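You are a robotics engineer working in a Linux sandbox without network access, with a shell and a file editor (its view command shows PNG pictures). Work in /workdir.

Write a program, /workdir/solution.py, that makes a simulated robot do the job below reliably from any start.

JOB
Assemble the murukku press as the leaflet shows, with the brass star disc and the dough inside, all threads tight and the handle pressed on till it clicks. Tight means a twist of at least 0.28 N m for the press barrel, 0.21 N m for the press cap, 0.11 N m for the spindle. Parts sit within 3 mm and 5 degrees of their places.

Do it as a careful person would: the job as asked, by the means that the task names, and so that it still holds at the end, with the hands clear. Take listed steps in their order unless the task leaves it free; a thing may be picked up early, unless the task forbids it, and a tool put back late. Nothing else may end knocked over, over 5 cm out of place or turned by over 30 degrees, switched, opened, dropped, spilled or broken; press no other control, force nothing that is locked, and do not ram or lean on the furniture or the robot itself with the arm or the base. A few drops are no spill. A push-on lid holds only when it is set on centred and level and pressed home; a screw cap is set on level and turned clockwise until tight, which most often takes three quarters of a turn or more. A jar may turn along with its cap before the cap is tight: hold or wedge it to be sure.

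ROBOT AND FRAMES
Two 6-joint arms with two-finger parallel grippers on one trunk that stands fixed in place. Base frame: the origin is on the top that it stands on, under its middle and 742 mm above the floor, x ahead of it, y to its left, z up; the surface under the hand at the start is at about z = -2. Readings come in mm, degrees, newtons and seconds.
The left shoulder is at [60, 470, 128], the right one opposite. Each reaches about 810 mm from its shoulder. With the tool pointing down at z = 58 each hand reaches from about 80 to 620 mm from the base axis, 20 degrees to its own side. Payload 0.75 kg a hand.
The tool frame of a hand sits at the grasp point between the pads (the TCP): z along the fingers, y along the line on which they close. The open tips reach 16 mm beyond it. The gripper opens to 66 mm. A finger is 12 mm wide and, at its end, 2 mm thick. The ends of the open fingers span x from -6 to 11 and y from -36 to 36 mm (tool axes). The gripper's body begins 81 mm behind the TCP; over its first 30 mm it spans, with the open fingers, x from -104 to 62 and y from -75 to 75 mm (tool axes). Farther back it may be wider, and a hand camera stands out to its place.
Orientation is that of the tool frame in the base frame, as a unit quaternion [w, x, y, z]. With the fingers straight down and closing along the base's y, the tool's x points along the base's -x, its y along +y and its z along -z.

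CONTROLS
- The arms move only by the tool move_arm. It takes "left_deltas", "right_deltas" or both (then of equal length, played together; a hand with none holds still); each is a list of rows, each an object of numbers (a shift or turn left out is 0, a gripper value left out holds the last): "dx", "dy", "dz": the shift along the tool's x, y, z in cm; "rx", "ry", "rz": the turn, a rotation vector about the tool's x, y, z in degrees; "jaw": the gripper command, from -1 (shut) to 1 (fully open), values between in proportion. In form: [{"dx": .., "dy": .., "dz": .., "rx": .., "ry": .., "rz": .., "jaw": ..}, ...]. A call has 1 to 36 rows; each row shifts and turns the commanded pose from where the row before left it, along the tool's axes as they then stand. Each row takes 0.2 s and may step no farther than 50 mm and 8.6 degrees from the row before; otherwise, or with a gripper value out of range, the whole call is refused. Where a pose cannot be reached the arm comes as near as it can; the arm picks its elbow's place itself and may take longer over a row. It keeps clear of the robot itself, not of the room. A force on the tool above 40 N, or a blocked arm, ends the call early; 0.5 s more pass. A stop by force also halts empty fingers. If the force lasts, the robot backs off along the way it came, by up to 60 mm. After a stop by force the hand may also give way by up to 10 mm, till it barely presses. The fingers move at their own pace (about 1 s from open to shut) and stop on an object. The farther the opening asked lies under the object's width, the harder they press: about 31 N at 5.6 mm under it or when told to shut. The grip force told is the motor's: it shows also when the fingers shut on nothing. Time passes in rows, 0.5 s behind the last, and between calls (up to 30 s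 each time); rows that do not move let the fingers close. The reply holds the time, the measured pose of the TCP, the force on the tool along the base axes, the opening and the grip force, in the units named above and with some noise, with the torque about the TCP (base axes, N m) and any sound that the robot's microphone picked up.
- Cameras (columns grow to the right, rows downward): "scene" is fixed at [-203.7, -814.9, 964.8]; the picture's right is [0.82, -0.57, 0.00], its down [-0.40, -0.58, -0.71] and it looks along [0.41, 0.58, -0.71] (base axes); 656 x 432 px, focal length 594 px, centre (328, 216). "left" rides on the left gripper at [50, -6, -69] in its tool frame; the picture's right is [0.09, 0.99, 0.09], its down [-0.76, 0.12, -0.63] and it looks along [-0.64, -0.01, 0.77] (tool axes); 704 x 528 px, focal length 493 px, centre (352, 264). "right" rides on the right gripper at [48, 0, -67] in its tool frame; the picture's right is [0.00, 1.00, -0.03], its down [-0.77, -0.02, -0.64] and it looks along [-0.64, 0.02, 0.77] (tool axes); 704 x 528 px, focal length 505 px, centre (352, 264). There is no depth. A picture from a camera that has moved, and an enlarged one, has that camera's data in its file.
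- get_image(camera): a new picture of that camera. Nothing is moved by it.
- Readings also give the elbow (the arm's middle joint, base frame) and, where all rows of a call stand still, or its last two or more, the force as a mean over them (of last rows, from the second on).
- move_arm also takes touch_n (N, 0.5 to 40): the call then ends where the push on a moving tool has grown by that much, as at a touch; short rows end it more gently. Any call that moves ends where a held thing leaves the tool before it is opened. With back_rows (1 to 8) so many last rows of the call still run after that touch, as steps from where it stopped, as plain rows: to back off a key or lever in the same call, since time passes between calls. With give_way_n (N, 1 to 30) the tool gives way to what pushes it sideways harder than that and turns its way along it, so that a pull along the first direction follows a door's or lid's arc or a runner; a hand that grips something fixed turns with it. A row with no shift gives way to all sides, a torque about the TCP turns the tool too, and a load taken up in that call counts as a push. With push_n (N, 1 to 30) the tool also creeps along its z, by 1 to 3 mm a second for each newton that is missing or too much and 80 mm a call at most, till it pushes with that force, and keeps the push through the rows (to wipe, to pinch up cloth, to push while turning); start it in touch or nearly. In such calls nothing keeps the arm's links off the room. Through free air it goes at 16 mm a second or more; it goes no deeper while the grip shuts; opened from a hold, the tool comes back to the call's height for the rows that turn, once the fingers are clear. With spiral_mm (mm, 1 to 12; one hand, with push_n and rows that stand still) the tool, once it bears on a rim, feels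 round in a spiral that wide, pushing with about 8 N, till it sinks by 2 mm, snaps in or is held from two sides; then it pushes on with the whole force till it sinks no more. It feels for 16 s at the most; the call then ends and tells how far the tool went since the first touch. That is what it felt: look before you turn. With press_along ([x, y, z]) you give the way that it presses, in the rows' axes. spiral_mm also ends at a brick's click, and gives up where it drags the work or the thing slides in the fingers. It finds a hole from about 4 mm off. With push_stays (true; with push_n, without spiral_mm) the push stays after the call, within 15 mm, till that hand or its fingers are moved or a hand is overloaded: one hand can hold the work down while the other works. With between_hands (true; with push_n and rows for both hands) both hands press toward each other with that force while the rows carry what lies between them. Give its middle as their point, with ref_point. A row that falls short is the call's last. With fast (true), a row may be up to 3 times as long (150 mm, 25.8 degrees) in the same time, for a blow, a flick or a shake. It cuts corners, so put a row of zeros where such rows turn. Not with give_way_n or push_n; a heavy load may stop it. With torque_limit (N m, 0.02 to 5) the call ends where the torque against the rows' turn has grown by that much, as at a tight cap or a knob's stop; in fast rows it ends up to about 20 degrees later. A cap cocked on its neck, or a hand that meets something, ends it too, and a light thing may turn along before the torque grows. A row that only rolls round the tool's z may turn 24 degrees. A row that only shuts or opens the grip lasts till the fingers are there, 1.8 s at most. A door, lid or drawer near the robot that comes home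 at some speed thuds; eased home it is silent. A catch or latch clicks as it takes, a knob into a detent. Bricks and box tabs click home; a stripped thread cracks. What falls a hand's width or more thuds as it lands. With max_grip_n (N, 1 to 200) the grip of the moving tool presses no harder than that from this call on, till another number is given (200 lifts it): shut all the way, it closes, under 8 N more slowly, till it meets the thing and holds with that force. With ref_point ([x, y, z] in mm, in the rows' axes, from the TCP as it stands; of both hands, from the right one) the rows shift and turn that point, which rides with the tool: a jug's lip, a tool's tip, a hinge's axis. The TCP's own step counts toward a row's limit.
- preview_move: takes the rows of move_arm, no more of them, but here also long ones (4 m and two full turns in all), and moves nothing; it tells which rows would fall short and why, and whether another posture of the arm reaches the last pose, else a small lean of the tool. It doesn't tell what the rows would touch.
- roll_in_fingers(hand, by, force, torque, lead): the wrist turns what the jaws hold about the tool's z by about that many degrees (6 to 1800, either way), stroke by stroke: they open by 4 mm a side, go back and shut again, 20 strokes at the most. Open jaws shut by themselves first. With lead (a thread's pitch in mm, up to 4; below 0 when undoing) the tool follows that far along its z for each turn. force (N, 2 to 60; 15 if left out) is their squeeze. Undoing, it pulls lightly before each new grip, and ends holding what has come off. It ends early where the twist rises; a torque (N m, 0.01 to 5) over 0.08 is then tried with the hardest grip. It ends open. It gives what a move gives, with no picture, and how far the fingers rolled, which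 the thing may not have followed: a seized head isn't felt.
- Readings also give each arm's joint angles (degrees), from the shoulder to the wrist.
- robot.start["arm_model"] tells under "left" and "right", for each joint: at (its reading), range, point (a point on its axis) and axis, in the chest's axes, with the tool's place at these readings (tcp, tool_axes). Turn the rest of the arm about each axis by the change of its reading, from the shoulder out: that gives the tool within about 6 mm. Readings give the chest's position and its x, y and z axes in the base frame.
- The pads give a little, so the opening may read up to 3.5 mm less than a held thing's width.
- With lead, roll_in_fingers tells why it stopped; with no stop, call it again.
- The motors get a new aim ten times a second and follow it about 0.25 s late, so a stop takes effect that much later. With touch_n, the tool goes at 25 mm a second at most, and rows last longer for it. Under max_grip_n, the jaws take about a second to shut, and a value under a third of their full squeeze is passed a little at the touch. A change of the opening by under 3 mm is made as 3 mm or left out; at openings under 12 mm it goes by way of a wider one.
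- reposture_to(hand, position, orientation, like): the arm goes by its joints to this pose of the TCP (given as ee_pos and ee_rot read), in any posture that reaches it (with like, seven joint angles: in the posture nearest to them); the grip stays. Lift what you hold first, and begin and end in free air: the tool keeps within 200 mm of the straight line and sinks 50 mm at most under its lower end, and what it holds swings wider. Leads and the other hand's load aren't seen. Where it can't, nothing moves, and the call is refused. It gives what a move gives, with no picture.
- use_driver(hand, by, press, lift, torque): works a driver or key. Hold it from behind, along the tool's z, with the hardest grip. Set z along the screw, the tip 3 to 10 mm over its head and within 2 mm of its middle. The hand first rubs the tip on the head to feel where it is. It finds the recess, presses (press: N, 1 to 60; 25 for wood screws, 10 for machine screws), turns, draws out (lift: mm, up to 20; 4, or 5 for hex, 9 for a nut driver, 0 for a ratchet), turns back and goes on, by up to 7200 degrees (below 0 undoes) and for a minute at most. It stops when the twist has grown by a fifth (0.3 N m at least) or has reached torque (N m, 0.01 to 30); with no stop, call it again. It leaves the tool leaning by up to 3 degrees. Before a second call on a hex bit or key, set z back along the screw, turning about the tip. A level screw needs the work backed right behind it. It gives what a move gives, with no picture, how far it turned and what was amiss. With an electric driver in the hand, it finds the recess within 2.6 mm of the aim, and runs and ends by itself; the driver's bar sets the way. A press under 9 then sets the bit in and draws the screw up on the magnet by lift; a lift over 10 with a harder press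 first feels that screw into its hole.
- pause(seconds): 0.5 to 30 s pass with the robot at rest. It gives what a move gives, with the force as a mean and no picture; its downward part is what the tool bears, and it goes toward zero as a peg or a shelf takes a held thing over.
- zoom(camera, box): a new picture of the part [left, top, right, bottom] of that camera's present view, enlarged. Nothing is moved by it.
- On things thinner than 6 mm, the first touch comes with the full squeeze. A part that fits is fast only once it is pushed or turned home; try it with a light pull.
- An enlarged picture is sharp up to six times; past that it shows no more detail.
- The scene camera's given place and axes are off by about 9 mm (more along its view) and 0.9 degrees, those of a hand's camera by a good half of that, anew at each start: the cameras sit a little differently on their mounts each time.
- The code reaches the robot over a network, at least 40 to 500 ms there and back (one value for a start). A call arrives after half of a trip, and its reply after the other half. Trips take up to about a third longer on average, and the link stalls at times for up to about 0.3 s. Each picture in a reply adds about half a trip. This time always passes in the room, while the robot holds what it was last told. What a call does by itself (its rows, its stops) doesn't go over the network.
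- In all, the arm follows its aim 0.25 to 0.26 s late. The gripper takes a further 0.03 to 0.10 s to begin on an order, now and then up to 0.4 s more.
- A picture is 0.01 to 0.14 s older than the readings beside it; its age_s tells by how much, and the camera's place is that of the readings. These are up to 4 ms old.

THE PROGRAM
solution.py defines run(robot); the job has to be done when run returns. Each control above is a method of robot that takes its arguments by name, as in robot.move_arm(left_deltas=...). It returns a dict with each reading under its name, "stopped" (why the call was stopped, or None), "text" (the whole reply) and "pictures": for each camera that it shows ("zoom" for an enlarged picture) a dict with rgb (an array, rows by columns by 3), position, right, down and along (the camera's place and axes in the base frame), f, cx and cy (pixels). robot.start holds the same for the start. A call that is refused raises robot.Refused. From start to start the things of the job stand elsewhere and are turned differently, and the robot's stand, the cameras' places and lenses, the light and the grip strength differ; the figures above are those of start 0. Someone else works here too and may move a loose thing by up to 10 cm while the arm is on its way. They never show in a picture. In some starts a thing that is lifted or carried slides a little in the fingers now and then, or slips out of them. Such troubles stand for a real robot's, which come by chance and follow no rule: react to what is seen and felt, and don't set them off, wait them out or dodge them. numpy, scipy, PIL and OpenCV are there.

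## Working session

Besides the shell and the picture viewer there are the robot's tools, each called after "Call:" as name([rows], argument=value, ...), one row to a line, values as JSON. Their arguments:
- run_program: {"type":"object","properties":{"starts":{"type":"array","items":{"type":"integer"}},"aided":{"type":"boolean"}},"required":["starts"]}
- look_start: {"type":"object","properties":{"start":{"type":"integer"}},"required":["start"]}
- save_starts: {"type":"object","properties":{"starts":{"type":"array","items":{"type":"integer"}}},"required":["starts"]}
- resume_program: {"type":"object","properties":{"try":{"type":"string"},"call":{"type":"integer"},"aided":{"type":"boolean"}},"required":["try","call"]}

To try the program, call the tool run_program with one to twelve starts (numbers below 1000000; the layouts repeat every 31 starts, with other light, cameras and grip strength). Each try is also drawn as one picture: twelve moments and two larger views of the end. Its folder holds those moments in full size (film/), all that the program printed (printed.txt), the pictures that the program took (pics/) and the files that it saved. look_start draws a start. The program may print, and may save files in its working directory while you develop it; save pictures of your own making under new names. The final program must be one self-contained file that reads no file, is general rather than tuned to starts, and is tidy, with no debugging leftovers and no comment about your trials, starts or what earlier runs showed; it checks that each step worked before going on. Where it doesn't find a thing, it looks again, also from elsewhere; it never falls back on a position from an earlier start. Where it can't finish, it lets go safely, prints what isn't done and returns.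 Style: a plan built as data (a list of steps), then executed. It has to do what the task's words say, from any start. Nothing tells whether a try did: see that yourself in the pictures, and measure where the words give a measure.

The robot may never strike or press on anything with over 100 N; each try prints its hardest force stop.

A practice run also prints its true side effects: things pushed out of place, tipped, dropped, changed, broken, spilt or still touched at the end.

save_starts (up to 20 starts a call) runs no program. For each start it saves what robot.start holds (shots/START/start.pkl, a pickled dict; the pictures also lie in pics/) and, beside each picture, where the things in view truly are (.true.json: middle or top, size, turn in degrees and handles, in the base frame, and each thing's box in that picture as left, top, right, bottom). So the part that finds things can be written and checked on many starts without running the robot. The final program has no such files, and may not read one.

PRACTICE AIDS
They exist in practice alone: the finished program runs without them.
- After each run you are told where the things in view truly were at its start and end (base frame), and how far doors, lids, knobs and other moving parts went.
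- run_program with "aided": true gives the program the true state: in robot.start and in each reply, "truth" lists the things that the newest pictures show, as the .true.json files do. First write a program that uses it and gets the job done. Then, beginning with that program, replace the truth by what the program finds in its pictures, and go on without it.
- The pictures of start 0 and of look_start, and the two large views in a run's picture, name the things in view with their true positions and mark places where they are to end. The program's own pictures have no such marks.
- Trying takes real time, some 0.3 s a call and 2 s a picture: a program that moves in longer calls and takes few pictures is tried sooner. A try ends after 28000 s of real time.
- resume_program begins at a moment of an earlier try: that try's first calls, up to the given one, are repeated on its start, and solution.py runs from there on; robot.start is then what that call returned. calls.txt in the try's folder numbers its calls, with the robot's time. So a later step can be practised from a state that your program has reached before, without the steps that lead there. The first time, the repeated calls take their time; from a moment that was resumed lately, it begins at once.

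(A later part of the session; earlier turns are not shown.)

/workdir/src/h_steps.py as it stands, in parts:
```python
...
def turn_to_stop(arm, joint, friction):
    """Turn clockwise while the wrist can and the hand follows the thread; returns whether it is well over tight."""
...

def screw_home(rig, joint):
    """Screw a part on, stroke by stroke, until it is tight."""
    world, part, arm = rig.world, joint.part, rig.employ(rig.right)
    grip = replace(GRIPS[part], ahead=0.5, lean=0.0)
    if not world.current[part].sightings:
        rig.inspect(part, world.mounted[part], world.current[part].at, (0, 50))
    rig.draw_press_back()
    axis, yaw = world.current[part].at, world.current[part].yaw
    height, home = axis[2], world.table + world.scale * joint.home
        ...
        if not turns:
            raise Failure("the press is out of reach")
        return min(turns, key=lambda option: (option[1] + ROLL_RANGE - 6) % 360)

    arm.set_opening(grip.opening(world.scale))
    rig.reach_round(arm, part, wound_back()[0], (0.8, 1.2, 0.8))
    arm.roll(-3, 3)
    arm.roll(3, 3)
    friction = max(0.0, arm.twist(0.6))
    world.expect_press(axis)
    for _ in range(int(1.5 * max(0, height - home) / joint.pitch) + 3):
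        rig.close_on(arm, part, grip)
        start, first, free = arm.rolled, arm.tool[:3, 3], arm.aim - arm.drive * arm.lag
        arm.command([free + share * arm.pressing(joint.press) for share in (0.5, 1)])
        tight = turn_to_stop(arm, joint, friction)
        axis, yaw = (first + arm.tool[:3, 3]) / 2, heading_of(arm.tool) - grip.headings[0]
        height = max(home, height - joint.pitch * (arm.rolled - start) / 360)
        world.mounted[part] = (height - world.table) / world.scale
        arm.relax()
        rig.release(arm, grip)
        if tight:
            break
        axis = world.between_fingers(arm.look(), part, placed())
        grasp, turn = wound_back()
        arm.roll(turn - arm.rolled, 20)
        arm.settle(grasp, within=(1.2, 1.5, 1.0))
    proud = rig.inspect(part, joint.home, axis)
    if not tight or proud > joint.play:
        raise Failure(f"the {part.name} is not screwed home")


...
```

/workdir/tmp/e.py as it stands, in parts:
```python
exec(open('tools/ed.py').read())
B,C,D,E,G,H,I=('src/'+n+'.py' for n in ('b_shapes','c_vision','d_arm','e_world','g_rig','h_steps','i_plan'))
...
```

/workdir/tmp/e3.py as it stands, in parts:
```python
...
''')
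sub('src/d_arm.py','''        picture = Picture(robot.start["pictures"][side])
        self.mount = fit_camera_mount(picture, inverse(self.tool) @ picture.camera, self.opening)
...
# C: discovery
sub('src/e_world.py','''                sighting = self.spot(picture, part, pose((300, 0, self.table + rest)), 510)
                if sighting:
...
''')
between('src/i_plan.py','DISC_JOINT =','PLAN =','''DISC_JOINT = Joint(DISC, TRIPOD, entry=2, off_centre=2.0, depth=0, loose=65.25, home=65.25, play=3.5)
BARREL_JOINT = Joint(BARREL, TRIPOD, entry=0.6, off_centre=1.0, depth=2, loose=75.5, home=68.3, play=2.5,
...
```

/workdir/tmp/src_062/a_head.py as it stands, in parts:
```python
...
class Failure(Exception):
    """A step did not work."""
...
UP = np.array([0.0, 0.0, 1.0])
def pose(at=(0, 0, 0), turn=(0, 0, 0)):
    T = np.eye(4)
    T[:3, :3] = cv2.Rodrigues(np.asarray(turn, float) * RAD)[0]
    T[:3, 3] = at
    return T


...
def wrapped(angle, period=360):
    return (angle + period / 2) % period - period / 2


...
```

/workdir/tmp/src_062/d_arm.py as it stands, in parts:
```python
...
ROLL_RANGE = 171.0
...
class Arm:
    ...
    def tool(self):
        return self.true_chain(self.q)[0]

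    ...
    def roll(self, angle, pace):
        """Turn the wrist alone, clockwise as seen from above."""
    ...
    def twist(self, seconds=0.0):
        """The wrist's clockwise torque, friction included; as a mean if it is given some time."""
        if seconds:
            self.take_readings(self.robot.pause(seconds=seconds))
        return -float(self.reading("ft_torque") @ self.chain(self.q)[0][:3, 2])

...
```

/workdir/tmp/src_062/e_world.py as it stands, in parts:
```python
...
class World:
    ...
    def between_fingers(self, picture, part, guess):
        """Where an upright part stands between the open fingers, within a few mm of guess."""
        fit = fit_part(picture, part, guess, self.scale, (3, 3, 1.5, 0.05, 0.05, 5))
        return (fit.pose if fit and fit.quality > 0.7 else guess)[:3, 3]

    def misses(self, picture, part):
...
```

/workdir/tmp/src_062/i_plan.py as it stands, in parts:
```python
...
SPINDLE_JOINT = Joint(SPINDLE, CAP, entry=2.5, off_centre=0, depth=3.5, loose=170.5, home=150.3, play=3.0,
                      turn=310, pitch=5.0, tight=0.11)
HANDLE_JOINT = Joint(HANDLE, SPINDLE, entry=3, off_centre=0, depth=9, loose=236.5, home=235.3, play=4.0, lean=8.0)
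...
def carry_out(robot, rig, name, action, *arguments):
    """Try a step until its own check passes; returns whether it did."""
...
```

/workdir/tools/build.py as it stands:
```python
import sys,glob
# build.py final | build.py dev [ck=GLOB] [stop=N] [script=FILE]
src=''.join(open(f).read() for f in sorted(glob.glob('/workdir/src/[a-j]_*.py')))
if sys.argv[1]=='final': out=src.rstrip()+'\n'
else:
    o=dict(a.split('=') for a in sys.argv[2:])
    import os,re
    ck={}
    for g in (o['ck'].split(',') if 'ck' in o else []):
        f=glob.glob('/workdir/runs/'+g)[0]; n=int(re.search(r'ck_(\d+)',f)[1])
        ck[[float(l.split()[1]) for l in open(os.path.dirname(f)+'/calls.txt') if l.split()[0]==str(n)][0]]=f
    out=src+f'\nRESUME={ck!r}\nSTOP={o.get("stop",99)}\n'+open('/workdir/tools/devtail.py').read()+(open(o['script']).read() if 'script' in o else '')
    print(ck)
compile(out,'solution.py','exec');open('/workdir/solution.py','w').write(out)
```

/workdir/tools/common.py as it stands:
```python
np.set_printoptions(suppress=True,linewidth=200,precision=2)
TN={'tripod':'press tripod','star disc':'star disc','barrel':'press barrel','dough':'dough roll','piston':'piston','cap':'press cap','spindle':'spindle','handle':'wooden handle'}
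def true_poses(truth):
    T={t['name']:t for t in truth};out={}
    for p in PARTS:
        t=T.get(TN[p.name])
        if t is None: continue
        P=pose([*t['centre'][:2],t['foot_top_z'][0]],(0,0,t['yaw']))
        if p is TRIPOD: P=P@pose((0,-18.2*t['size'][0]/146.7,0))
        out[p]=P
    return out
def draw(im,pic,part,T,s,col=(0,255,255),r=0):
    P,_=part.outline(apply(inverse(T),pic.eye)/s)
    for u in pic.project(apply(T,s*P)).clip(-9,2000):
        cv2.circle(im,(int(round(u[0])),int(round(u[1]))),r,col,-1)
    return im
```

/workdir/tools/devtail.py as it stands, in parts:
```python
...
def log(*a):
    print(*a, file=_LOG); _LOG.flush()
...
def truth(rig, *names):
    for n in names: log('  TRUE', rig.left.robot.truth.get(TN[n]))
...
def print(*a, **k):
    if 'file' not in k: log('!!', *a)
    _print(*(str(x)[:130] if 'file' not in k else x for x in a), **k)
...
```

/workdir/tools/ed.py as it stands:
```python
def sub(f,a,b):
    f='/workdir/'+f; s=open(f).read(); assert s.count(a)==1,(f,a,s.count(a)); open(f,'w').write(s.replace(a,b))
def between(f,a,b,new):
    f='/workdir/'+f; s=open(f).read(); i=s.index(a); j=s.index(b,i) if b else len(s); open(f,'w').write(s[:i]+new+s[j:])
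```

```bash
cd /workdir && grep "=====\|TW \|STROKE\|BETWEEN\|!!\|INSPECT" runs/063_start88/log.txt | awk '/FORCE 5/{p=1} p' | cut -c1-150 | head -95
```

```text
===== FORCE 5
    TW 0.03 roll -155 [172.31 -80.52 216.04] o 41.9 yaw cap -89.0 spindle -53.0 [178.0, -81.0, 181.0] 0
    TW 0.04 roll -128 [172.56 -82.34 213.87] o 21.1 yaw cap -93.0 spindle -76.0 [178.0, -83.0, 181.0] 0
    TW 0.04 roll -100 [172.85 -82.76 213.65] o 21.1 yaw cap -100.0 spindle -90.0 [178.0, -83.0, 181.0] 0
    TW 0.19 roll -72 [171.13 -82.11 211.53] o 21.1 yaw cap -108.0 spindle -97.0 [176.0, -83.0, 181.0] 0
    TW -0.01 roll -71 [170.75 -82.47 211.19] o 21.1 yaw cap -108.0 spindle -98.0 [175.0, -83.0, 182.0] 1
    TW 0.09 roll -65 [169.03 -81.8  210.11] o 21.1 yaw cap -112.0 spindle -101.0 [174.0, -82.0, 182.0] 1
  STROKE False -155..-65 [172.37 -82.33 214.48] [-3.35  0.54 -4.37] 21.1 m.03 .04 .04 .19 m-.01 .09
  BETWEEN spindle [-3.27 -2.64 -0.34] q 0.88 n 68 in tool [0.14 1.89 9.38]
    TW 0.33 roll -129 [165.93 -84.27 216.68] o 21.1 yaw cap -113.0 spindle -103.0 [174.0, -83.0, 180.0] 0
  STROKE True -155..-129 [167.3  -83.95 218.17] [-1.36 -0.32 -1.49] 21.1 .33
  INSPECT spindle proud -0.59 tilt 0.4 [168.89 -83.42 135.61] moved [2.47 0.82] vs truth (array([-5.36, -0.19,  0.61]), 0) tripod yaw 160.0
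!! RESULT 5 turned -24.0 moved [-4. -2.  0.]
    TW -0.12 roll 66 [169.18 -81.66 217.68] o 21.1 yaw cap -113.0 spindle -78.0 [173.0, -82.0, 181.0] 0
    TW -0.14 roll -89 [169.27 -82.62 218.  ] o 21.1 yaw cap -48.0 spindle -12.0 [178.0, -84.0, 182.0] 0
  INSPECT spindle proud -2.31 tilt 0.2 [172.76 -84.36 136.21] moved [ 3.55 -1.46] vs truth (array([-5.22, -0.16,  0.21]), 0) tripod yaw -146.0
===== FORCE 12
    TW 0.07 roll -163 [172.16 -85.05 217.55] o 41.9 yaw cap -47.0 spindle -11.0 [178.0, -84.0, 181.0] 0
    TW 0.06 roll -136 [169.98 -84.69 216.4 ] o 21.1 yaw cap -47.0 spindle -37.0 [177.0, -84.0, 181.0] 0
    TW 0.23 roll -109 [168.79 -84.3  214.97] o 21.1 yaw cap -56.0 spindle -45.0 [177.0, -84.0, 181.0] 0
    TW 0.15 roll -108 [168.88 -83.91 214.56] o 21.1 yaw cap -56.0 spindle -45.0 [177.0, -84.0, 180.0] 0
    TW 0.36 roll -102 [168.56 -83.89 214.  ] o 21.1 yaw cap -56.0 spindle -46.0 [177.0, -84.0, 181.0] 0
  STROKE True -163..-102 [170.68 -85.26 217.3 ] [-2.12  1.36 -3.3 ] 21.1 m.07 .06 .23 m.15 .36
  INSPECT spindle proud -0.57 tilt 0.5 [172.01 -83.28 135.65] moved [1.82 1.52] vs truth (array([-5.35,  0.02,  0.65]), 0) tripod yaw -145.0
!! RESULT 12 turned -9.0 moved [-1.  1.  0.]
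    TW -0.06 roll 65 [172.62 -83.06 216.08] o 21.1 yaw cap -56.0 spindle -21.0 [177.0, -83.0, 181.0] 0
    TW -0.07 roll -97 [173.01 -83.8  216.9 ] o 21.1 yaw cap 11.0 spindle 47.0 [183.0, -85.0, 182.0] 0
  INSPECT spindle proud -2.05 tilt 0.4 [177.56 -84.36 136.6 ] moved [ 4.81 -1.11] vs truth (array([-5.65, -0.11,  0.59]), 0) tripod yaw -90.0
===== FORCE 18
    TW 0.00 roll -154 [176.88 -84.6  215.95] o 41.9 yaw cap 11.0 spindle 47.0 [183.0, -84.0, 181.0] 0
    TW 0.08 roll -126 [176.32 -85.66 213.54] o 21.1 yaw cap 11.0 spindle 21.0 [183.0, -86.0, 181.0] 0
    TW 0.33 roll -99 [175.58 -84.98 211.26] o 21.1 yaw cap -1.0 spindle 9.0 [183.0, -86.0, 180.0] 0
  STROKE True -154..-99 [176.63 -85.89 214.62] [-1.05  0.92 -3.35] 21.1 m.00 .08 .33
  INSPECT spindle proud -0.45 tilt 0.2 [177.49 -85.92 135.75] moved [ 1.28 -1.05] vs truth (array([-5.64,  0.24,  0.75]), 0) tripod yaw -90.0
!! RESULT 18 turned -12.0 moved [ 0. -2.  0.]
    TW -0.05 roll 65 [176.07 -88.35 213.08] o 21.1 yaw cap -1.0 spindle 34.0 [182.0, -89.0, 181.0] 0
    TW -0.14 roll -98 [177.15 -88.4  214.12] o 21.1 yaw cap 67.0 spindle 103.0 [183.0, -89.0, 182.0] 0
  INSPECT spindle proud -2.42 tilt 0.6 [177.74 -91.07 136.2 ] moved [ 0.9  -2.16] vs truth (array([-5.56,  0.37,  0.2 ]), 0) tripod yaw -31.0
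===== FORCE 5
    TW 0.04 roll -162 [172.86 -74.7  216.6 ] o 41.9 yaw cap 68.0 spindle 104.0 [179.0, -74.0, 181.0] 0
    TW 0.07 roll -134 [172.94 -75.19 215.9 ] o 21.1 yaw cap 66.0 spindle 76.0 [179.0, -75.0, 181.0] 0
    TW 0.23 roll -107 [171.44 -74.61 215.08] o 21.1 yaw cap 57.0 spindle 68.0 [180.0, -75.0, 181.0] 0
    TW 0.03 roll -106 [171.5  -75.33 214.73] o 21.1 yaw cap 56.0 spindle 67.0 [179.0, -76.0, 181.0] 0
    TW 0.27 roll -99 [170.76 -75.7  213.79] o 20.8 yaw cap 54.0 spindle 64.0 [178.0, -76.0, 181.0] 0
  STROKE True -161..-99 [173.38 -75.33 216.19] [-2.63 -0.37 -2.4 ] 20.8 m.04 .07 .23 m.03 .27
  INSPECT spindle proud -0.89 tilt 0.2 [172.44 -79.05 135.27] moved [ 0.46 -3.68] vs truth (array([-5.52,  0.13,  0.27]), 0) tripod yaw -36.0
!! RESULT 5 turned -15.0 moved [-5. 12.  0.]
    TW -0.10 roll 81 [171.69 -79.3  216.45] o 21.1 yaw cap 54.0 spindle 89.0 [176.0, -80.0, 181.0] 0
    TW -0.12 roll -108 [172.09 -79.47 217.68] o 21.1 yaw cap 132.0 spindle 167.0 [181.0, -80.0, 182.0] 0
  INSPECT spindle proud -2.60 tilt 0.5 [175.59 -79.24 136.32] moved [ 3.21 -0.29] vs truth (array([-5.38,  0.15,  0.31]), 0) tripod yaw 33.0
===== FORCE 12
    TW 0.03 roll -161 [175.16 -78.95 218.28] o 41.9 yaw cap 132.0 spindle 168.0 [181.0, -79.0, 181.0] 0
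    TW 0.05 roll -134 [174.95 -80.15 216.39] o 21.1 yaw cap 131.0 spindle 142.0 [181.0, -81.0, 181.0] 0
    TW 0.21 roll -106 [174.96 -80.18 214.61] o 21.1 yaw cap 122.0 spindle 133.0 [181.0, -81.0, 180.0] 0
    TW 0.18 roll -106 [174.95 -80.2  214.5 ] o 21.1 yaw cap 122.0 spindle 133.0 [181.0, -81.0, 180.0] 0
  STROKE True -161..-106 [175.26 -80.49 217.08] [-0.31  0.28 -2.58] 21.1 m.03 .05 .21 m.18
  INSPECT spindle proud -0.77 tilt 0.8 [176.07 -82.23 135.4 ] moved [ 0.86 -2.39] vs truth (array([-4.54,  0.06,  0.39]), 0) tripod yaw 33.0
!! RESULT 12 turned -10.0 moved [-1. -3.  0.]
    TW -0.10 roll 5 [175.89 -83.08 213.07] o 21.1 yaw cap 122.0 spindle 157.0 [181.0, -85.0, 181.0] 0
    TW -0.14 roll -34 [176.43 -83.43 214.59] o 20.8 yaw cap 145.0 spindle 180.0 [182.0, -85.0, 182.0] 0
  INSPECT spindle proud -1.49 tilt 0.5 [174.8  -86.25 135.5 ] moved [ 0.08 -2.64] vs truth (array([-5.12,  0.13, -0.5 ]), 0) tripod yaw 53.0
===== FORCE 18
    TW 0.02 roll -161 [174.71 -86.06 214.57] o 41.9 yaw cap 145.0 spindle 180.0 [180.0, -86.0, 181.0] 0
    TW 0.24 roll -134 [174.39 -87.77 212.15] o 21.1 yaw cap 144.0 spindle 155.0 [180.0, -88.0, 180.0] 0
    TW 0.18 roll -133 [174.39 -87.77 212.24] o 20.8 yaw cap 144.0 spindle 155.0 [180.0, -88.0, 180.0] 0
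  STROKE True -160..-133 [174.41 -87.79 212.66] [-0.02  0.02 -0.42] 20.8 m.02 .24 m.18
  INSPECT spindle proud -1.04 tilt 0.3 [175.09 -89.67 135.12] moved [ 0.57 -2.52] vs truth (array([-5.06,  0.49,  0.12]), 0) tripod yaw 53.0
!! RESULT 18 turned -1.0 moved [ 0. -4.  0.]
    TW -0.07 roll 96 [171.27 -73.71 216.04] o 21.1 yaw cap 143.0 spindle 178.0 [176.0, -74.0, 181.0] 0
    TW -0.08 roll -105 [172.43 -74.32 217.2 ] o 21.1 yaw cap -132.0 spindle -94.0 [182.0, -75.0, 182.0] 0
  INSPECT spindle proud -2.93 tilt 0.4 [176.1  -72.97 136.12] moved [3.57 1.06] vs truth (array([-4.87,  0.34,  0.12]), 0) tripod yaw 122.0
===== FORCE 5
    TW 0.01 roll -162 [176.09 -75.04 217.86] o 41.9 yaw cap -132.0 spindle -94.0 [181.0, -73.0, 181.0] 0
    TW 0.08 roll -135 [174.07 -73.22 216.75] o 21.1 yaw cap -132.0 spindle -121.0 [181.0, -72.0, 181.0] 0
    TW 0.26 roll -107 [172.99 -72.37 216.28] o 21.1 yaw cap -151.0 spindle -141.0 [181.0, -73.0, 181.0] 0
  STROKE True -162..-107 [174.96 -74.35 216.97] [-1.96  1.98 -0.7 ] 21.1 m.01 .08 .26
  INSPECT spindle proud -0.82 tilt 0.4 [176.47 -71.38 135.34] moved [2.47 2.32] vs truth (array([-5.52, -0.07,  0.34]), 0) tripod yaw 121.0
!! RESULT 5 turned -19.0 moved [1. 2. 0.]
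    TW -0.07 roll 35 [177.1  -70.86 214.01] o 21.1 yaw cap -151.0 spindle -116.0 [181.0, -72.0, 181.0] 0
    TW -0.07 roll -48 [177.33 -70.36 214.64] o 21.1 yaw cap -119.0 spindle -80.0 [183.0, -72.0, 182.0] 0
  INSPECT spindle proud -1.83 tilt 0.4 [177.69 -72.24 135.74] moved [ 0.91 -2.49] vs truth (array([-5.45,  0.03, -0.26]), 0) tripod yaw 149.0
===== FORCE 12
    TW 0.01 roll -163 [177.72 -72.63 216.26] o 41.9 yaw cap -119.0 spindle -80.0 [183.0, -72.0, 181.0] 0
    TW 0.05 roll -135 [177.24 -73.39 214.87] o 21.1 yaw cap -119.0 spindle -107.0 [183.0, -74.0, 180.0] 0
    TW 0.31 roll -108 [177.22 -73.21 212.87] o 21.1 yaw cap -122.0 spindle -111.0 [183.0, -74.0, 180.0] 0
  STROKE True -163..-108 [177.34 -73.47 215.4 ] [-0.12  0.26 -2.54] 21.1 m.01 .05 .31
  INSPECT spindle proud -1.07 tilt 0.4 [176.97 -74.87 135.08] moved [-0.32 -1.84] vs truth (array([-5.01,  0.45,  0.08]), 0) tripod yaw 149.0
!! RESULT 12 turned -3.0 moved [-1. -3.  0.]
    TW -0.08 roll 35 [177.46 -74.94 216.27] o 21.1 yaw cap -122.0 spindle -87.0 [182.0, -75.0, 181.0] 0
    TW -0.11 roll -65 [177.25 -75.32 217.13] o 21.1 yaw cap -85.0 spindle -49.0 [183.0, -76.0, 182.0] 0
  INSPECT spindle proud -1.81 tilt 0.4 [178.05 -76.16 135.97] moved [ 0.69 -1.13] vs truth (array([-6.02,  0.14, -0.04]), 0) tripod yaw 179.0
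===== FORCE 18
    TW 0.03 roll -165 [177.98 -75.73 218.22] o 41.9 yaw cap -85.0 spindle -49.0 [184.0, -76.0, 181.0] 0
    TW 0.07 roll -138 [177.29 -77.06 215.07] o 21.1 yaw cap -86.0 spindle -75.0 [183.0, -77.0, 181.0] 0
    TW 0.26 roll -110 [176.48 -76.85 211.4 ] o 21.1 yaw cap -91.0 spindle -81.0 [183.0, -77.0, 180.0] 0
```

```bash
cd /workdir && grep "=====\|STROKE\|BETWEEN\|!!\|INSPECT" runs/064_start93/log.txt | cut -c1-150 | head -95
```

```text
===== FORCE 12
  STROKE False -164..144 [169.86 -79.93 232.15] [ 0.08  0.22 -4.21] 21.0 m.08 .06 .04 .04 .04 .05 .04 .05 .03 .05 .01 .01
  BETWEEN spindle [ 0.12  0.21 -0.05] q 0.86 n 70 in tool [ 0.08 -0.1  15.68]
  STROKE False -156..151 [170.04 -79.6  227.24] [-0.29 -0.19 -4.14] 21.0 .03 .03 -.01 .02 .01 .04 .02 .05 .04 .06 .04
  BETWEEN spindle [ 0.2  -0.15  0.19] q 0.83 n 70 in tool [ 0.2  -0.68 15.03]
  STROKE False -164..144 [170.46 -78.96 222.88] [-0.94 -0.8  -4.1 ] 21.0 .05 .02 .02 .01 .06 .04 .05 .04 .04 .04 .02
  BETWEEN spindle [ 0.04 -0.48  0.82] q 0.91 n 69 in tool [-0.11  0.47 14.58]
  STROKE False -157..151 [169.67 -79.71 219.6 ] [ 0.29  0.   -5.59] 21.0 .04 .01 .04 .05 .02 .06 .06 .08 .06 .09 .07
  BETWEEN spindle [ 0.69  1.42 -0.88] q 0.87 n 71 in tool [ 1.75  0.11 14.88]
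  STROKE False -165..-137 [171.91 -79.16 216.52] [-1.22 -0.39 -3.91] 21.0 .24 m.14
  BETWEEN spindle [ 2.09  1.97 -1.13] q 0.75 n 69 in tool [ 2.01 -0.65 13.65]
  STROKE False -152..-125 [169.49 -78.18 216.68] [-0.89  0.18 -3.7 ] 21.3 .12
  BETWEEN spindle [ 0.68  0.32 -1.22] q 0.78 n 69 in tool [ 1.23  0.25 13.99]
  STROKE False -156..-129 [170.63 -77.7  217.39] [-0.54 -0.21 -4.01] 21.3 .20
  BETWEEN spindle [ 0.08  0.94 -1.22] q 0.83 n 69 in tool [ 0.51 -0.37 14.81]
  INSPECT spindle proud -1.08 tilt 0.6 [170.99 -76.72 135.65] moved [0.8  0.07] vs truth (array([-3.45, -2.5 ,  0.65]), 0) tripod yaw -132.0
!! screw: the spindle is not screwed home
  STROKE False -151..-124 [171.02 -79.44 216.17] [-0.54  0.59 -4.  ] 21.3 m.02 .15
  BETWEEN spindle [ 2.11 -2.5  -1.28] q 0.80 n 70 in tool [ 0.73 -0.08 13.66]
  STROKE False -154..-127 [171.31 -82.1  217.81] [ 0.33 -0.01 -5.03] 21.0 .19 m.06
  BETWEEN spindle [ 0.63 -4.29 -0.92] q 0.79 n 70 in tool [ 0.17  0.3  14.55]
  STROKE False -157..-129 [174.18 -88.42 217.21] [-0.25  0.73 -5.88] 21.0 .19 m.05
  BETWEEN spindle [ 3.6  -1.18 -1.2 ] q 0.76 n 70 in tool [ 1.7  -0.29 12.74]
  INSPECT spindle proud -1.44 tilt 0.3 [177.15 -88.92 135.32] moved [ 0.29 -0.09] vs truth (array([-4.03, -1.81,  0.32]), 0) tripod yaw -136.0
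!! screw: the spindle is not screwed home
  STROKE True -152..-124 [173.24 -75.95 212.14] [-2.81  0.05 -2.5 ] 21.0 m.00 .25 m.19
  INSPECT spindle proud -0.94 tilt 0.2 [174.28 -77.88 135.8 ] moved [ 2.54 -2.17] vs truth (array([-3.55, -1.86,  0.8 ]), 0) tripod yaw -138.0
!! RESULT 12 turned -10.0 moved [4. 1. 1.]
  INSPECT spindle proud -2.80 tilt 0.6 [176.42 -85.18 135.58] moved [ 0.55 -4.67] vs truth (array([-3.02, -1.89,  0.58]), 0) tripod yaw -108.0
===== FORCE 5
  STROKE False -158..-124 [175.44 -87.08 212.53] [-0.13 -1.05 -3.31] 21.0 m.03 .23 m.02 .09
  BETWEEN spindle [-4.91 -3.26 -0.95] q 0.86 n 71 in tool [-3.73  0.11  8.27]
  STROKE True -154..-99 [171.65 -90.04 216.62] [-0.01 -0.11 -2.  ] 21.3 .03 .27
  INSPECT spindle proud -1.36 tilt 0.3 [170.8  -92.76 135.4 ] moved [-0.67 -2.21] vs truth (array([-3.43, -1.66,  0.39]), 0) tripod yaw -121.0
!! RESULT 5 turned -14.0 moved [-5. -8.  1.]
!! unscrew stopped in row 2 (right hand): the held thing left the tool; the commanded pose is now the measured one
===== FORCE 12
!! screw: the spindle has been moved
  INSPECT spindle proud -1.18 tilt 0.3 [165.09 -76.01 135.55] moved [-4.98  0.22] vs truth (array([-4.  , -2.22,  0.55]), 0) tripod yaw -30.0
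  STROKE True -162..-100 [164.39 -77.02 209.56] [-2.06  0.14 -3.5 ] 21.0 -.05 .04 m.03 .03 .18 m.13 .27
  INSPECT spindle proud -1.11 tilt 0.2 [164.4  -76.36 135.64] moved [1.03 0.57] vs truth (array([-3.77, -2.3 ,  0.63]), 0) tripod yaw -30.0
!! RESULT 12 turned -2.0 moved [ 1.  3. -1.]
!! unscrew stopped in row 2 (right hand): the held thing left the tool; the commanded pose is now the measured one
===== FORCE 18
!! screw: the spindle has been moved
  INSPECT spindle proud -0.99 tilt 0.1 [159.63 -74.28 135.78] moved [-4.76  2.08] vs truth (array([-4.25, -2.29,  0.78]), 0) tripod yaw 16.0
  STROKE True -153..-126 [160.22 -75.23 210.17] [-0.2   0.11 -1.89] 21.3 -.08 -.15 m-.02 .34
  INSPECT spindle proud -1.49 tilt 0.3 [159.28 -75.15 135.29] moved [-0.64 -0.31] vs truth (array([-3.46, -2.23,  0.29]), 0) tripod yaw 15.0
!! RESULT 18 turned -1.0 moved [ 3. -2.  0.]
  INSPECT spindle proud -2.81 tilt 0.3 [156.57 -86.17 136.05] moved [-0.34 -4.87] vs truth (array([-3.35, -2.38,  1.05]), 0) tripod yaw 66.0
===== FORCE 5
  STROKE True -154..-99 [154.95 -85.98 217.83] [-1.12  1.42 -1.98] 21.0 m.02 .08 .30
  INSPECT spindle proud -1.66 tilt 0.3 [157.43 -86.55 135.15] moved [ 2.79 -0.63] vs truth (array([-3.76, -2.4 ,  0.15]), 0) tripod yaw 63.0
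!! RESULT 5 turned -5.0 moved [1. 0. 0.]
  INSPECT spindle proud -1.98 tilt 0.2 [162.1  -79.48 136.18] moved [ 0.01 -1.88] vs truth (array([-3.85, -2.63,  1.18]), 0) tripod yaw 96.0
===== FORCE 12
  STROKE False -154..-99 [160.98 -81.62 214.07] [-1.72  1.37 -4.43] 21.0 m.05 .05 .25 m.15
  BETWEEN spindle [ 1.27 -0.7  -1.17] q 0.84 n 70 in tool [ 2.96  0.3  10.96]
  STROKE False -159..-132 [161.67 -81.36 216.55] [-0.97 -0.57 -3.81] 21.3 .14
  BETWEEN spindle [ 1.21 -1.08 -1.32] q 0.80 n 70 in tool [ 0.84  0.25 13.74]
  STROKE False -162..-135 [163.18 -85.12 215.18] [ 0.11  0.14 -4.56] 21.0 .21 m.06
  BETWEEN spindle [ 1.47 -4.05 -1.3 ] q 0.80 n 70 in tool [-0.59  1.25 11.76]
  INSPECT spindle proud -1.49 tilt 0.2 [164.22 -88.55 135.29] moved [ 0.12 -0.23] vs truth (array([-3.9 , -2.44,  0.29]), 0) tripod yaw 92.0
!! screw: the spindle is not screwed home
  STROKE True -163..-136 [167.9  -75.64 212.04] [ 0.51 -0.51 -3.21] 21.0 m.03 .24 m.20
  INSPECT spindle proud -1.09 tilt 0.2 [167.97 -78.86 135.67] moved [ 0.43 -3.81] vs truth (array([-4.11, -1.66,  0.67]), 0) tripod yaw 94.0
!! RESULT 12 turned -8.0 moved [6. 0. 0.]
  INSPECT spindle proud -2.15 tilt 0.3 [164.95 -81.41 135.7 ] moved [-2.02  0.63] vs truth (array([-3.8, -2.4,  0.7]), 0) tripod yaw 111.0
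===== FORCE 18
  STROKE False -164..-108 [166.06 -82.39 213.5 ] [-0.28 -1.69 -7.45] 21.0 m.04 .05 .22 m.10
  BETWEEN spindle [-0.77 -1.66 -0.92] q 0.88 n 69 in tool [-0.14 -0.11  6.34]
  STROKE False -153..-126 [165.1  -85.23 215.43] [-1.89 -0.18 -6.95] 21.0 .28 m.07
  BETWEEN spindle [ 2.29  0.59 -1.59] q 0.81 n 69 in tool [3.26 0.02 9.61]
  STROKE False -156..-128 [164.91 -85.22 214.59] [-1.36  0.11 -7.  ] 21.0 .22 m.16
  BETWEEN spindle [ 1.37  0.5  -1.43] q 0.81 n 69 in tool [2.4  0.28 8.62]
  INSPECT spindle proud -1.89 tilt 0.4 [165.15 -83.89 134.9 ] moved [-0.65  0.52] vs truth (array([-3.51, -1.91, -0.11]), 0) tripod yaw 111.0
!! screw: the spindle is not screwed home
  STROKE False -164..-137 [165.87 -84.67 210.33] [-0.81 -0.13 -4.79] 21.0 m.03 .26 m.08
  BETWEEN spindle [-0.43 -0.37 -1.45] q 0.86 n 70 in tool [ 1.4  -0.09  4.48]
  STROKE False -152..-124 [165.78 -84.61 216.42] [-0.99 -0.19 -6.86] 21.0 .25 m.09
  BETWEEN spindle [ 0.56 -0.7  -1.52] q 0.77 n 69 in tool [ 1.3  -0.31 10.83]
  STROKE False -155..-128 [164.38 -86.03 216.24] [-0.59  0.5  -5.16] 21.3 .12
  BETWEEN spindle [ 1.6  -0.78 -1.25] q 0.81 n 69 in tool [ 1.82  0.06 12.33]
  INSPECT spindle proud -1.68 tilt 0.1 [165.38 -86.54 135.13] moved [-0.42  0.32] vs truth (array([-3.62, -1.61,  0.13]), 0) tripod yaw 109.0
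!! screw: the spindle is not screwed home
  STROKE True -165..-139 [166.52 -87.22 212.2 ] [-0.63 -0.56 -3.6 ] 21.3 m.04 .38
  INSPECT spindle proud -2.04 tilt 0.5 [166.08 -87.49 134.77] moved [ 0.14 -0.25] vs truth (array([-3.55, -1.61, -0.23]), 0) tripod yaw 108.0
!! RESULT 18 turned -4.0 moved [ 1. -7.  0.]
!! unscrew stopped in row 17 (right hand): the held thing left the tool; the commanded pose is now the measured one
===== FORCE 5
  STROKE True -161..-78 [165.09 -86.83 211.1 ] [ 3.13 -0.96 -1.28] 21.0 -.08 m.03 .09 .07 .33
  INSPECT spindle proud -1.91 tilt 0.1 [178.7  -88.96 134.93] moved [12.19 -1.66] vs truth (array([-3.25, -1.87, -0.07]), 0) tripod yaw 161.0
!! RESULT 5 turned -15.0 moved [23.  0. -4.]
  INSPECT spindle proud -2.59 tilt 0.2 [173.37 -74.63 135.46] moved [0.08 0.26] vs truth (array([-3.73, -2.52,  0.46]), 0) tripod yaw 178.0
===== FORCE 12
```

```bash
cd /workdir && grep -rl "torque_limit" --include=*.py . 2>/dev/null | head; ls dev tmp | head -80; grep -n "def turn_to_stop" -A16 src/h_steps.py
```

```text
dev:
drop.py
glide.py
lib2.py
p1.py
s1.py
s10.py
s11.py
s12.py
s2.py
s3.py
s4.py
s5.py
s6.py
s7.py
s8.py
s9.py
short.py
t1.py
t2.py
tight.py

tmp:
a.png
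a.py
b.py
ba.pkl
c.py
calpics.pkl
cover.pkl
cv.py
df.py
df2.py
dv.py
e.py
e1.py
e2.py
e3.py
ff.py
final_055.py
hh.pkl
hh.py
hh2.py
lb.py
m.png
m1.png
m2.png
mv.py
mv2.py
rows0.pkl
rows1.pkl
s1.py
s_427.py
s_tr.py
site.py
src_031
src_036
src_046
src_049
src_051
src_056
src_057
src_058
src_062
src_v1
t.py
t1.py
t2.py
t3.py
t4.py
t5.py
t6.py
t7.py
w.py
182:def turn_to_stop(arm, joint, friction):
183-    """Turn clockwise while the wrist can and the hand follows the thread; returns whether it is well over tight."""
184-    step, gripped, expected, enough = 28, arm.opening, arm.tool[:3, 3], friction + 1.3 * joint.tight
185-    peaks = 0
186-    while arm.rolled + step < ROLL_RANGE and arm.opening > gripped - 1.2:
187-        arm.roll(step, 15)
188-        expected = expected - joint.pitch * step / 360 * UP
189-        twist = arm.twist()
190-        peaks += twist > enough
191-        if twist > enough and (peaks > 1 or twist > enough + 0.1 or arm.twist(0.6) > enough):
192-            return True
193-        if np.linalg.norm(arm.tool[:3, 3] - expected) > 3:
194-            break
195-        step = 7 if twist > friction + 0.7 * joint.tight else 28
196-    return False
197-
198-
```

```bash
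cd /workdir && grep -n "torque" dev/*.py tmp/src_v1/* 2>/dev/null | grep -v ft_torque | cut -c1-200 | head -20; grep "TW \|STROKE" runs/064_start93/log.txt | sed -n 48,70p | cut -c1-150
```

```text
    TW 0.07 roll 151 [169.96 -79.7  214.01] o 21.0 yaw cap -75.0 spindle 151.0 [174.0, -78.0, 179.0] 0
  STROKE False -157..151 [169.67 -79.71 219.6 ] [ 0.29  0.   -5.59] 21.0 .04 .01 .04 .05 .02 .06 .06 .08 .06 .09 .07
    TW 0.24 roll -138 [170.99 -79.35 213.91] o 21.0 yaw cap -76.0 spindle 139.0 [176.0, -76.0, 179.0] 0
    TW 0.14 roll -137 [170.68 -79.54 212.61] o 21.0 yaw cap -76.0 spindle 139.0 [176.0, -76.0, 179.0] 0
  STROKE False -165..-137 [171.91 -79.16 216.52] [-1.22 -0.39 -3.91] 21.0 .24 m.14
    TW 0.12 roll -125 [168.6  -78.   212.98] o 21.3 yaw cap -76.0 spindle 138.0 [174.0, -75.0, 179.0] 0
  STROKE False -152..-125 [169.49 -78.18 216.68] [-0.89  0.18 -3.7 ] 21.3 .12
    TW 0.20 roll -129 [170.09 -77.91 213.38] o 21.3 yaw cap -78.0 spindle 137.0 [175.0, -75.0, 179.0] 0
  STROKE False -156..-129 [170.63 -77.7  217.39] [-0.54 -0.21 -4.01] 21.3 .20
    TW 0.02 roll -150 [169.88 -76.59 217.9 ] o 42.3 yaw cap -78.0 spindle 138.0 [174.0, -74.0, 180.0] 0
    TW 0.15 roll -124 [170.48 -78.86 212.16] o 21.3 yaw cap -78.0 spindle 137.0 [176.0, -76.0, 179.0] 0
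  STROKE False -151..-124 [171.02 -79.44 216.17] [-0.54  0.59 -4.  ] 21.3 m.02 .15
    TW 0.19 roll -128 [171.54 -81.93 214.48] o 21.3 yaw cap -80.0 spindle 134.0 [175.0, -80.0, 179.0] 0
    TW 0.06 roll -127 [171.65 -82.12 212.78] o 21.0 yaw cap -80.0 spindle 135.0 [175.0, -80.0, 179.0] 0
  STROKE False -154..-127 [171.31 -82.1  217.81] [ 0.33 -0.01 -5.03] 21.0 .19 m.06
    TW 0.19 roll -130 [174.2  -87.77 213.11] o 21.3 yaw cap -82.0 spindle 133.0 [179.0, -85.0, 179.0] 0
    TW 0.05 roll -129 [173.92 -87.69 211.33] o 21.0 yaw cap -82.0 spindle 133.0 [179.0, -85.0, 179.0] 0
  STROKE False -157..-129 [174.18 -88.42 217.21] [-0.25  0.73 -5.88] 21.0 .19 m.05
    TW 0.00 roll -152 [173.55 -75.89 214.68] o 41.6 yaw cap -82.0 spindle 134.0 [176.0, -73.0, 180.0] 0
    TW 0.25 roll -125 [170.43 -75.94 210.44] o 21.3 yaw cap -83.0 spindle 132.0 [177.0, -73.0, 179.0] 0
    TW 0.19 roll -124 [170.43 -75.9  209.65] o 21.0 yaw cap -83.0 spindle 132.0 [177.0, -73.0, 179.0] 0
  STROKE True -152..-124 [173.24 -75.95 212.14] [-2.81  0.05 -2.5 ] 21.0 m.00 .25 m.19
    TW -0.01 roll 34 [174.45 -79.95 212.57] o 21.3 yaw cap -86.0 spindle 158.0 [177.0, -79.0, 180.0] 0
```

```bash
cd /workdir && cat > tmp/e1.py <<'EOF'
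exec(open('tools/ed.py').read())
f='src/h_steps.py'
between(f,'def turn_to_stop(','def screw_home(','''def turn_to_stop(arm, joint, friction, signs):
    """Turn clockwise while the wrist can and the hand follows the thread, or up to the second sign that it is tight.

    A sign is a twist well over tight; returns how many there have been in all.
    """
    step, gripped, expected, enough = 28, arm.opening, arm.tool[:3, 3], friction + 1.3 * joint.tight
    while signs < 2 and arm.rolled + step < ROLL_RANGE:
        arm.roll(step, 15)
        twist, expected = arm.twist(), expected - joint.pitch * step / 360 * UP
        if twist > enough:
            signs += 2 if twist > enough + 0.1 or arm.twist(0.6) > enough else 1
        if arm.opening < gripped - 1.2 or np.linalg.norm(arm.tool[:3, 3] - expected) > 3.5:
            break
        step = 7 if twist > friction + 0.7 * joint.tight else 28
    return signs


''')
sub(f,'''    friction = max(0.0, arm.twist(0.6))
''','''    friction, signs = np.mean([arm.twist(0.5) for _ in range(4)]), 0
''')
sub(f,'tight = turn_to_stop(arm, joint, friction)','signs = turn_to_stop(arm, joint, friction, signs)')
sub(f,'''        if tight:
            break
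''','''        if signs > 1:
            break
''')
sub(f,'if not tight or proud > joint.play','if signs < 2 or proud > joint.play')
sub('src/i_plan.py','turn=310, pitch=5.0, tight=0.11)','turn=310, pitch=5.0, tight=0.11, press=7.5)')
sub('src/e_world.py','''        return (fit.pose if fit and fit.quality > 0.7 else guess)[:3, 3]
''','''        if not fit or fit.quality < 0.6:
            raise Failure(f"the {part.name} no longer stands between the fingers")
        return fit.pose[:3, 3]
''')
sub('src/d_arm.py','''"""The wrist's clockwise torque, friction included; as a mean if it is given some time."""''','''"""The wrist's clockwise torque, friction included, as last read or after a pause."""''')
EOF
python tmp/e1.py && cat > dev/tight.py <<'EOF'

def script(rig):
    for k in range(8):
        y = rig.left.robot.truth['press cap']
        log('===== ROUND', k)
        carry_out(rig.left.robot, rig, 'screw', screw_home, SPINDLE_JOINT)
        z = rig.left.robot.truth['press cap']
        print('RESULT turned', wrapped(z['yaw'] - y['yaw']), 'moved', np.subtract(z['centre'], y['centre']))
EOF
python tools/build.py dev ck='062_start88/ck_*_s9*,062_start93/ck_*_s9*' script=dev/tight.py
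```

```text
{754.9: '/workdir/runs/062_start88/ck_0467_s9.pkl', 909.2: '/workdir/runs/062_start93/ck_0485_s9.pkl'}
```

Call:
resume_program(try="062_start88", call=467, aided=true)

```text
start 88: the program ran to its end; ended at 1169 s after 291 calls; force stops 0; side effects: none; picture: runs/065_start88/film.png
truly, at the start (base frame, mm): press tripod middle [281.0, -96.0, 33.0], turned 74.0 degrees; star disc middle [235.0, 158.0, 11.0], turned -66.0 degrees; dough roll middle [313.0, 301.0, 28.0], turned -179.0 degrees; piston middle [288.0, -303.0, 12.0], turned -118.0 degrees; press barrel middle [333.0, 226.0, 41.0], turned 61.0 degrees; press cap middle [394.0, -353.0, 14.0], turned -121.0 degrees; spindle middle [412.0, -410.0, 47.0], turned 20.0 degrees; wooden handle middle [317.0, -407.0, 10.0], turned 135.0 degrees; disc tray middle [274.0, 232.0, 4.0], turned -62.0 degrees; noodle disc middle [189.0, 243.0, 11.0], turned -62.0 degrees; spindle tray middle [348.0, -379.0, 13.0], turned -93.0 degrees; murukku press leaflet middle [575.0, -32.0, 130.0], turned -82.0 degrees
truly, at the end (base frame, mm): press tripod middle [165.0, -86.0, 33.0], turned 125.0 degrees; press barrel middle [178.0, -77.0, 101.0], turned -179.0 degrees; press cap middle [178.0, -77.0, 147.0], turned -152.0 degrees; spindle middle [178.0, -77.0, 180.0], turned 129.0 degrees; wooden handle middle [317.0, -407.0, 10.0], turned 135.0 degrees; disc tray middle [275.0, 233.0, 4.0], turned -62.0 degrees; noodle disc middle [190.0, 245.0, 11.0], turned -62.0 degrees; murukku press leaflet middle [575.0, -32.0, 130.0], turned -82.0 degrees; spindle tray middle [348.0, -379.0, 13.0], turned -93.0 degrees
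RESULT turned -1.0 moved [-2. -1.  1.]
RESULT turned -1.0 moved [ 1. -3.  0.]
RESULT turned -1.0 moved [-2.  1.  0.]
RESULT turned -3.0 moved [ 2. -1.  0.]
RESULT turned 0.0 moved [ 2. -2.  0.]
RESULT turned -4.0 moved [ 4. -9.  0.]
RESULT turned 0.0 moved [ 0. -1.  0.]
RESULT turned 3.0 moved [-2. 13.  0.]
```

Call:
resume_program(try="062_start93", call=485, aided=true)

```text
start 93: the program ran to its end; ended at 1431 s after 333 calls; force stops 0; side effects: none; picture: runs/066_start93/film.png
truly, at the start (base frame, mm): press tripod middle [327.0, -34.0, 33.0], turned -82.0 degrees; star disc middle [309.0, 179.0, 12.0], turned -117.0 degrees; dough roll middle [423.0, 260.0, 29.0], turned 95.0 degrees; piston middle [220.0, -301.0, 13.0], turned 76.0 degrees; press barrel middle [435.0, 182.0, 41.0], turned 63.0 degrees; press cap middle [393.0, -322.0, 14.0], turned 6.0 degrees; spindle middle [354.0, -408.0, 47.0], turned 29.0 degrees; wooden handle middle [257.0, -385.0, 10.0], turned 164.0 degrees; disc tray middle [380.0, 222.0, 4.0], turned -97.0 degrees; noodle disc middle [316.0, 280.0, 12.0], turned -97.0 degrees; murukku press leaflet middle [626.0, -109.0, 130.0], turned -94.0 degrees; spindle tray middle [303.0, -367.0, 13.0], turned -97.0 degrees
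truly, at the end (base frame, mm): press tripod middle [176.0, -90.0, 33.0], turned -178.0 degrees; press barrel middle [175.0, -73.0, 101.0], turned 137.0 degrees; press cap middle [175.0, -73.0, 147.0], turned -139.0 degrees; spindle middle [175.0, -73.0, 180.0], turned 76.0 degrees; wooden handle middle [257.0, -385.0, 10.0], turned 164.0 degrees; noodle disc middle [319.0, 282.0, 12.0], turned -97.0 degrees; disc tray middle [382.0, 223.0, 4.0], turned -97.0 degrees; spindle tray middle [303.0, -367.0, 13.0], turned -97.0 degrees
RESULT turned 0.0 moved [-1.  0.  1.]
RESULT turned -5.0 moved [ 2. -2.  0.]
RESULT turned -6.0 moved [-3. -4.  0.]
RESULT turned -24.0 moved [1. 3. 0.]
screw: the spindle no longer stands between the fingers
RESULT turned -11.0 moved [ 6. -5.  0.]
RESULT turned -13.0 moved [ 3. -9.  0.]
RESULT turned -2.0 moved [-6. 23.  0.]
RESULT turned -3.0 moved [-1. -2.  0.]
```

```bash
cd /workdir; for r in 065_start88 066_start93; do grep "=====\|STROKE\|BETWEEN\|!! screw" runs/$r/log.txt | cut -c1-140 | sed -n '9,60p'; grep -h "MOVED spindle" runs/$r/log.txt | awk '{print $NF}' | sort -n | tail -1; done
```

```text
  BETWEEN spindle [0.14 0.01 1.05] q 0.81 n 70 in tool [ 0.53  0.14 14.9 ]
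  STROKE 0 -155..153 [170.03 -74.21 217.76] [-0.01  0.09 -4.65] 21.1 .06 .03 .07 .07 .05 .07 .08 .06 .05 .09 .06
  BETWEEN spindle [-2.18 -1.39 -0.58] q 0.86 n 70 in tool [-0.42 -0.74 13.72]
  STROKE 3 -162..-101 [167.76 -75.54 218.  ] [-1.61  0.95 -4.76] 21.1 .08 .24 m.14 .34
===== ROUND 1
  STROKE 2 -161..-135 [167.86 -76.44 213.64] [ 0.25  0.09 -1.06] 21.1 m.04 m.07 m.03 m.01 .31
===== ROUND 2
  STROKE 3 -164..-131 [166.9  -78.07 219.02] [-2.09 -0.86 -3.36] 21.1 m.07 m.04 m.02 m.04 .25 m.17 .33
===== ROUND 3
  STROKE 2 -162..-136 [167.43 -77.95 210.46] [-1.22 -0.2  -0.78] 21.1 m.02 m.06 m.02 m.05 .33
===== ROUND 4
  STROKE 2 -163..-136 [170.08 -78.53 214.21] [-0.46 -0.36 -2.04] 21.1 m.01 m.04 m.05 m.07 .27 m.19
===== ROUND 5
  STROKE 1 -162..-134 [170.81 -81.46 212.28] [ 0.33 -1.99 -3.7 ] 21.1 m.00 m-.01 m.04 m.04 .20 m.06
  BETWEEN spindle [ 0.46 -2.65 -0.9 ] q 0.91 n 70 in tool [-0.31  0.1   9.63]
  STROKE 2 -164..-136 [173.29 -85.91 215.34] [ 0.12 -0.08 -2.29] 21.1 .23 m.12
===== ROUND 6
  STROKE 3 -163..-130 [174.74 -88.38 213.86] [-1.19 -0.26 -2.27] 21.1 m.05 m.06 m.06 m.04 .23 m.15 .36
===== ROUND 7
  STROKE 2 -165..-137 [172.42 -76.47 213.26] [-1.67 -0.64 -1.71] 21.1 m.02 m.04 m.05 m.05 .22 m.22
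0
===== ROUND 1
  STROKE 2 -164..-137 [169.74 -79.82 210.59] [-0.02 -0.49 -2.33] 21.3 m.01 m.01 m.03 m.05 .29
===== ROUND 2
  STROKE 1 -153..-125 [171.53 -82.93 211.65] [-0.36 -1.96 -3.9 ] 21.0 m.06 m.04 m.04 m.03 .24 m.05
  BETWEEN spindle [-0.61 -4.26 -1.12] q 0.89 n 72 in tool [-1.05  1.88  7.52]
  STROKE 3 -155..-128 [168.01 -88.18 218.63] [-1.68  0.55 -2.81] 21.3 .30
===== ROUND 3
  STROKE 1 -162..-127 [169.38 -74.61 209.96] [-0.38 -2.02 -6.75] 18.9 m.02 m.06 m-.01 m-.00 .17 m.03 .03
  BETWEEN spindle [ 0.78 -2.65 -1.25] q 0.83 n 71 in tool [ 0.5  -0.09  1.7 ]
  STROKE 2 -157..-102 [170.95 -79.09 217.73] [-0.86 -0.03 -4.46] 21.0 -.00 .21 m.08
===== ROUND 4
  STROKE 1 -162..-106 [167.79 -83.6  216.71] [-1.84  2.29 -2.8 ] 21.0 m.05 m-.00 m.03 m.06 .07 .27 m.16
!! screw: the spindle no longer stands between the fingers
  STROKE 1 -155..-120 [174.02 -81.13 211.55] [-0.43 -1.67 -4.08] 21.3 m.03 m.05 m.04 m.03 .27 m.00 .04
  BETWEEN spindle [ 0.98 -2.51 -1.1 ] q 0.87 n 69 in tool [ 0.71 -0.33  7.19]
  STROKE 2 -150..-123 [175.26 -85.7  217.44] [ 0.19 -0.07 -4.18] 21.0 .27 m.06
===== ROUND 5
  STROKE 2 -154..-91 [176.26 -88.22 212.63] [ 2.9  -2.14 -4.99] 20.3 m.01 m.01 m.02 m.02 .20 m.06 .07 .19 m-.00
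===== ROUND 6
  STROKE 2 -151..-117 [171.44 -73.85 215.17] [-0.54  0.74 -3.2 ] 21.0 m.04 m.08 m.04 m.02 .24 m.14 .23 m.16
===== ROUND 7
  STROKE 2 -151..-117 [171.74 -74.79 213.52] [-0.35  0.01 -2.35] 21.0 m.03 m.05 m.03 m.05 .23 m.16 .26 m.17
0
```

```bash
cd /workdir && rm -rf runs/063_* runs/064_* runs/065_* runs/066_* runs/050_*; python tools/build.py final && awk 'length>120' solution.py | head; wc -l solution.py; python -c "import solution"; df -h . | tail -1; cp solution.py tmp/final_067.py
```

```text
2070 solution.py
/dev/vda        252G  6.8G   75G   9% /
```

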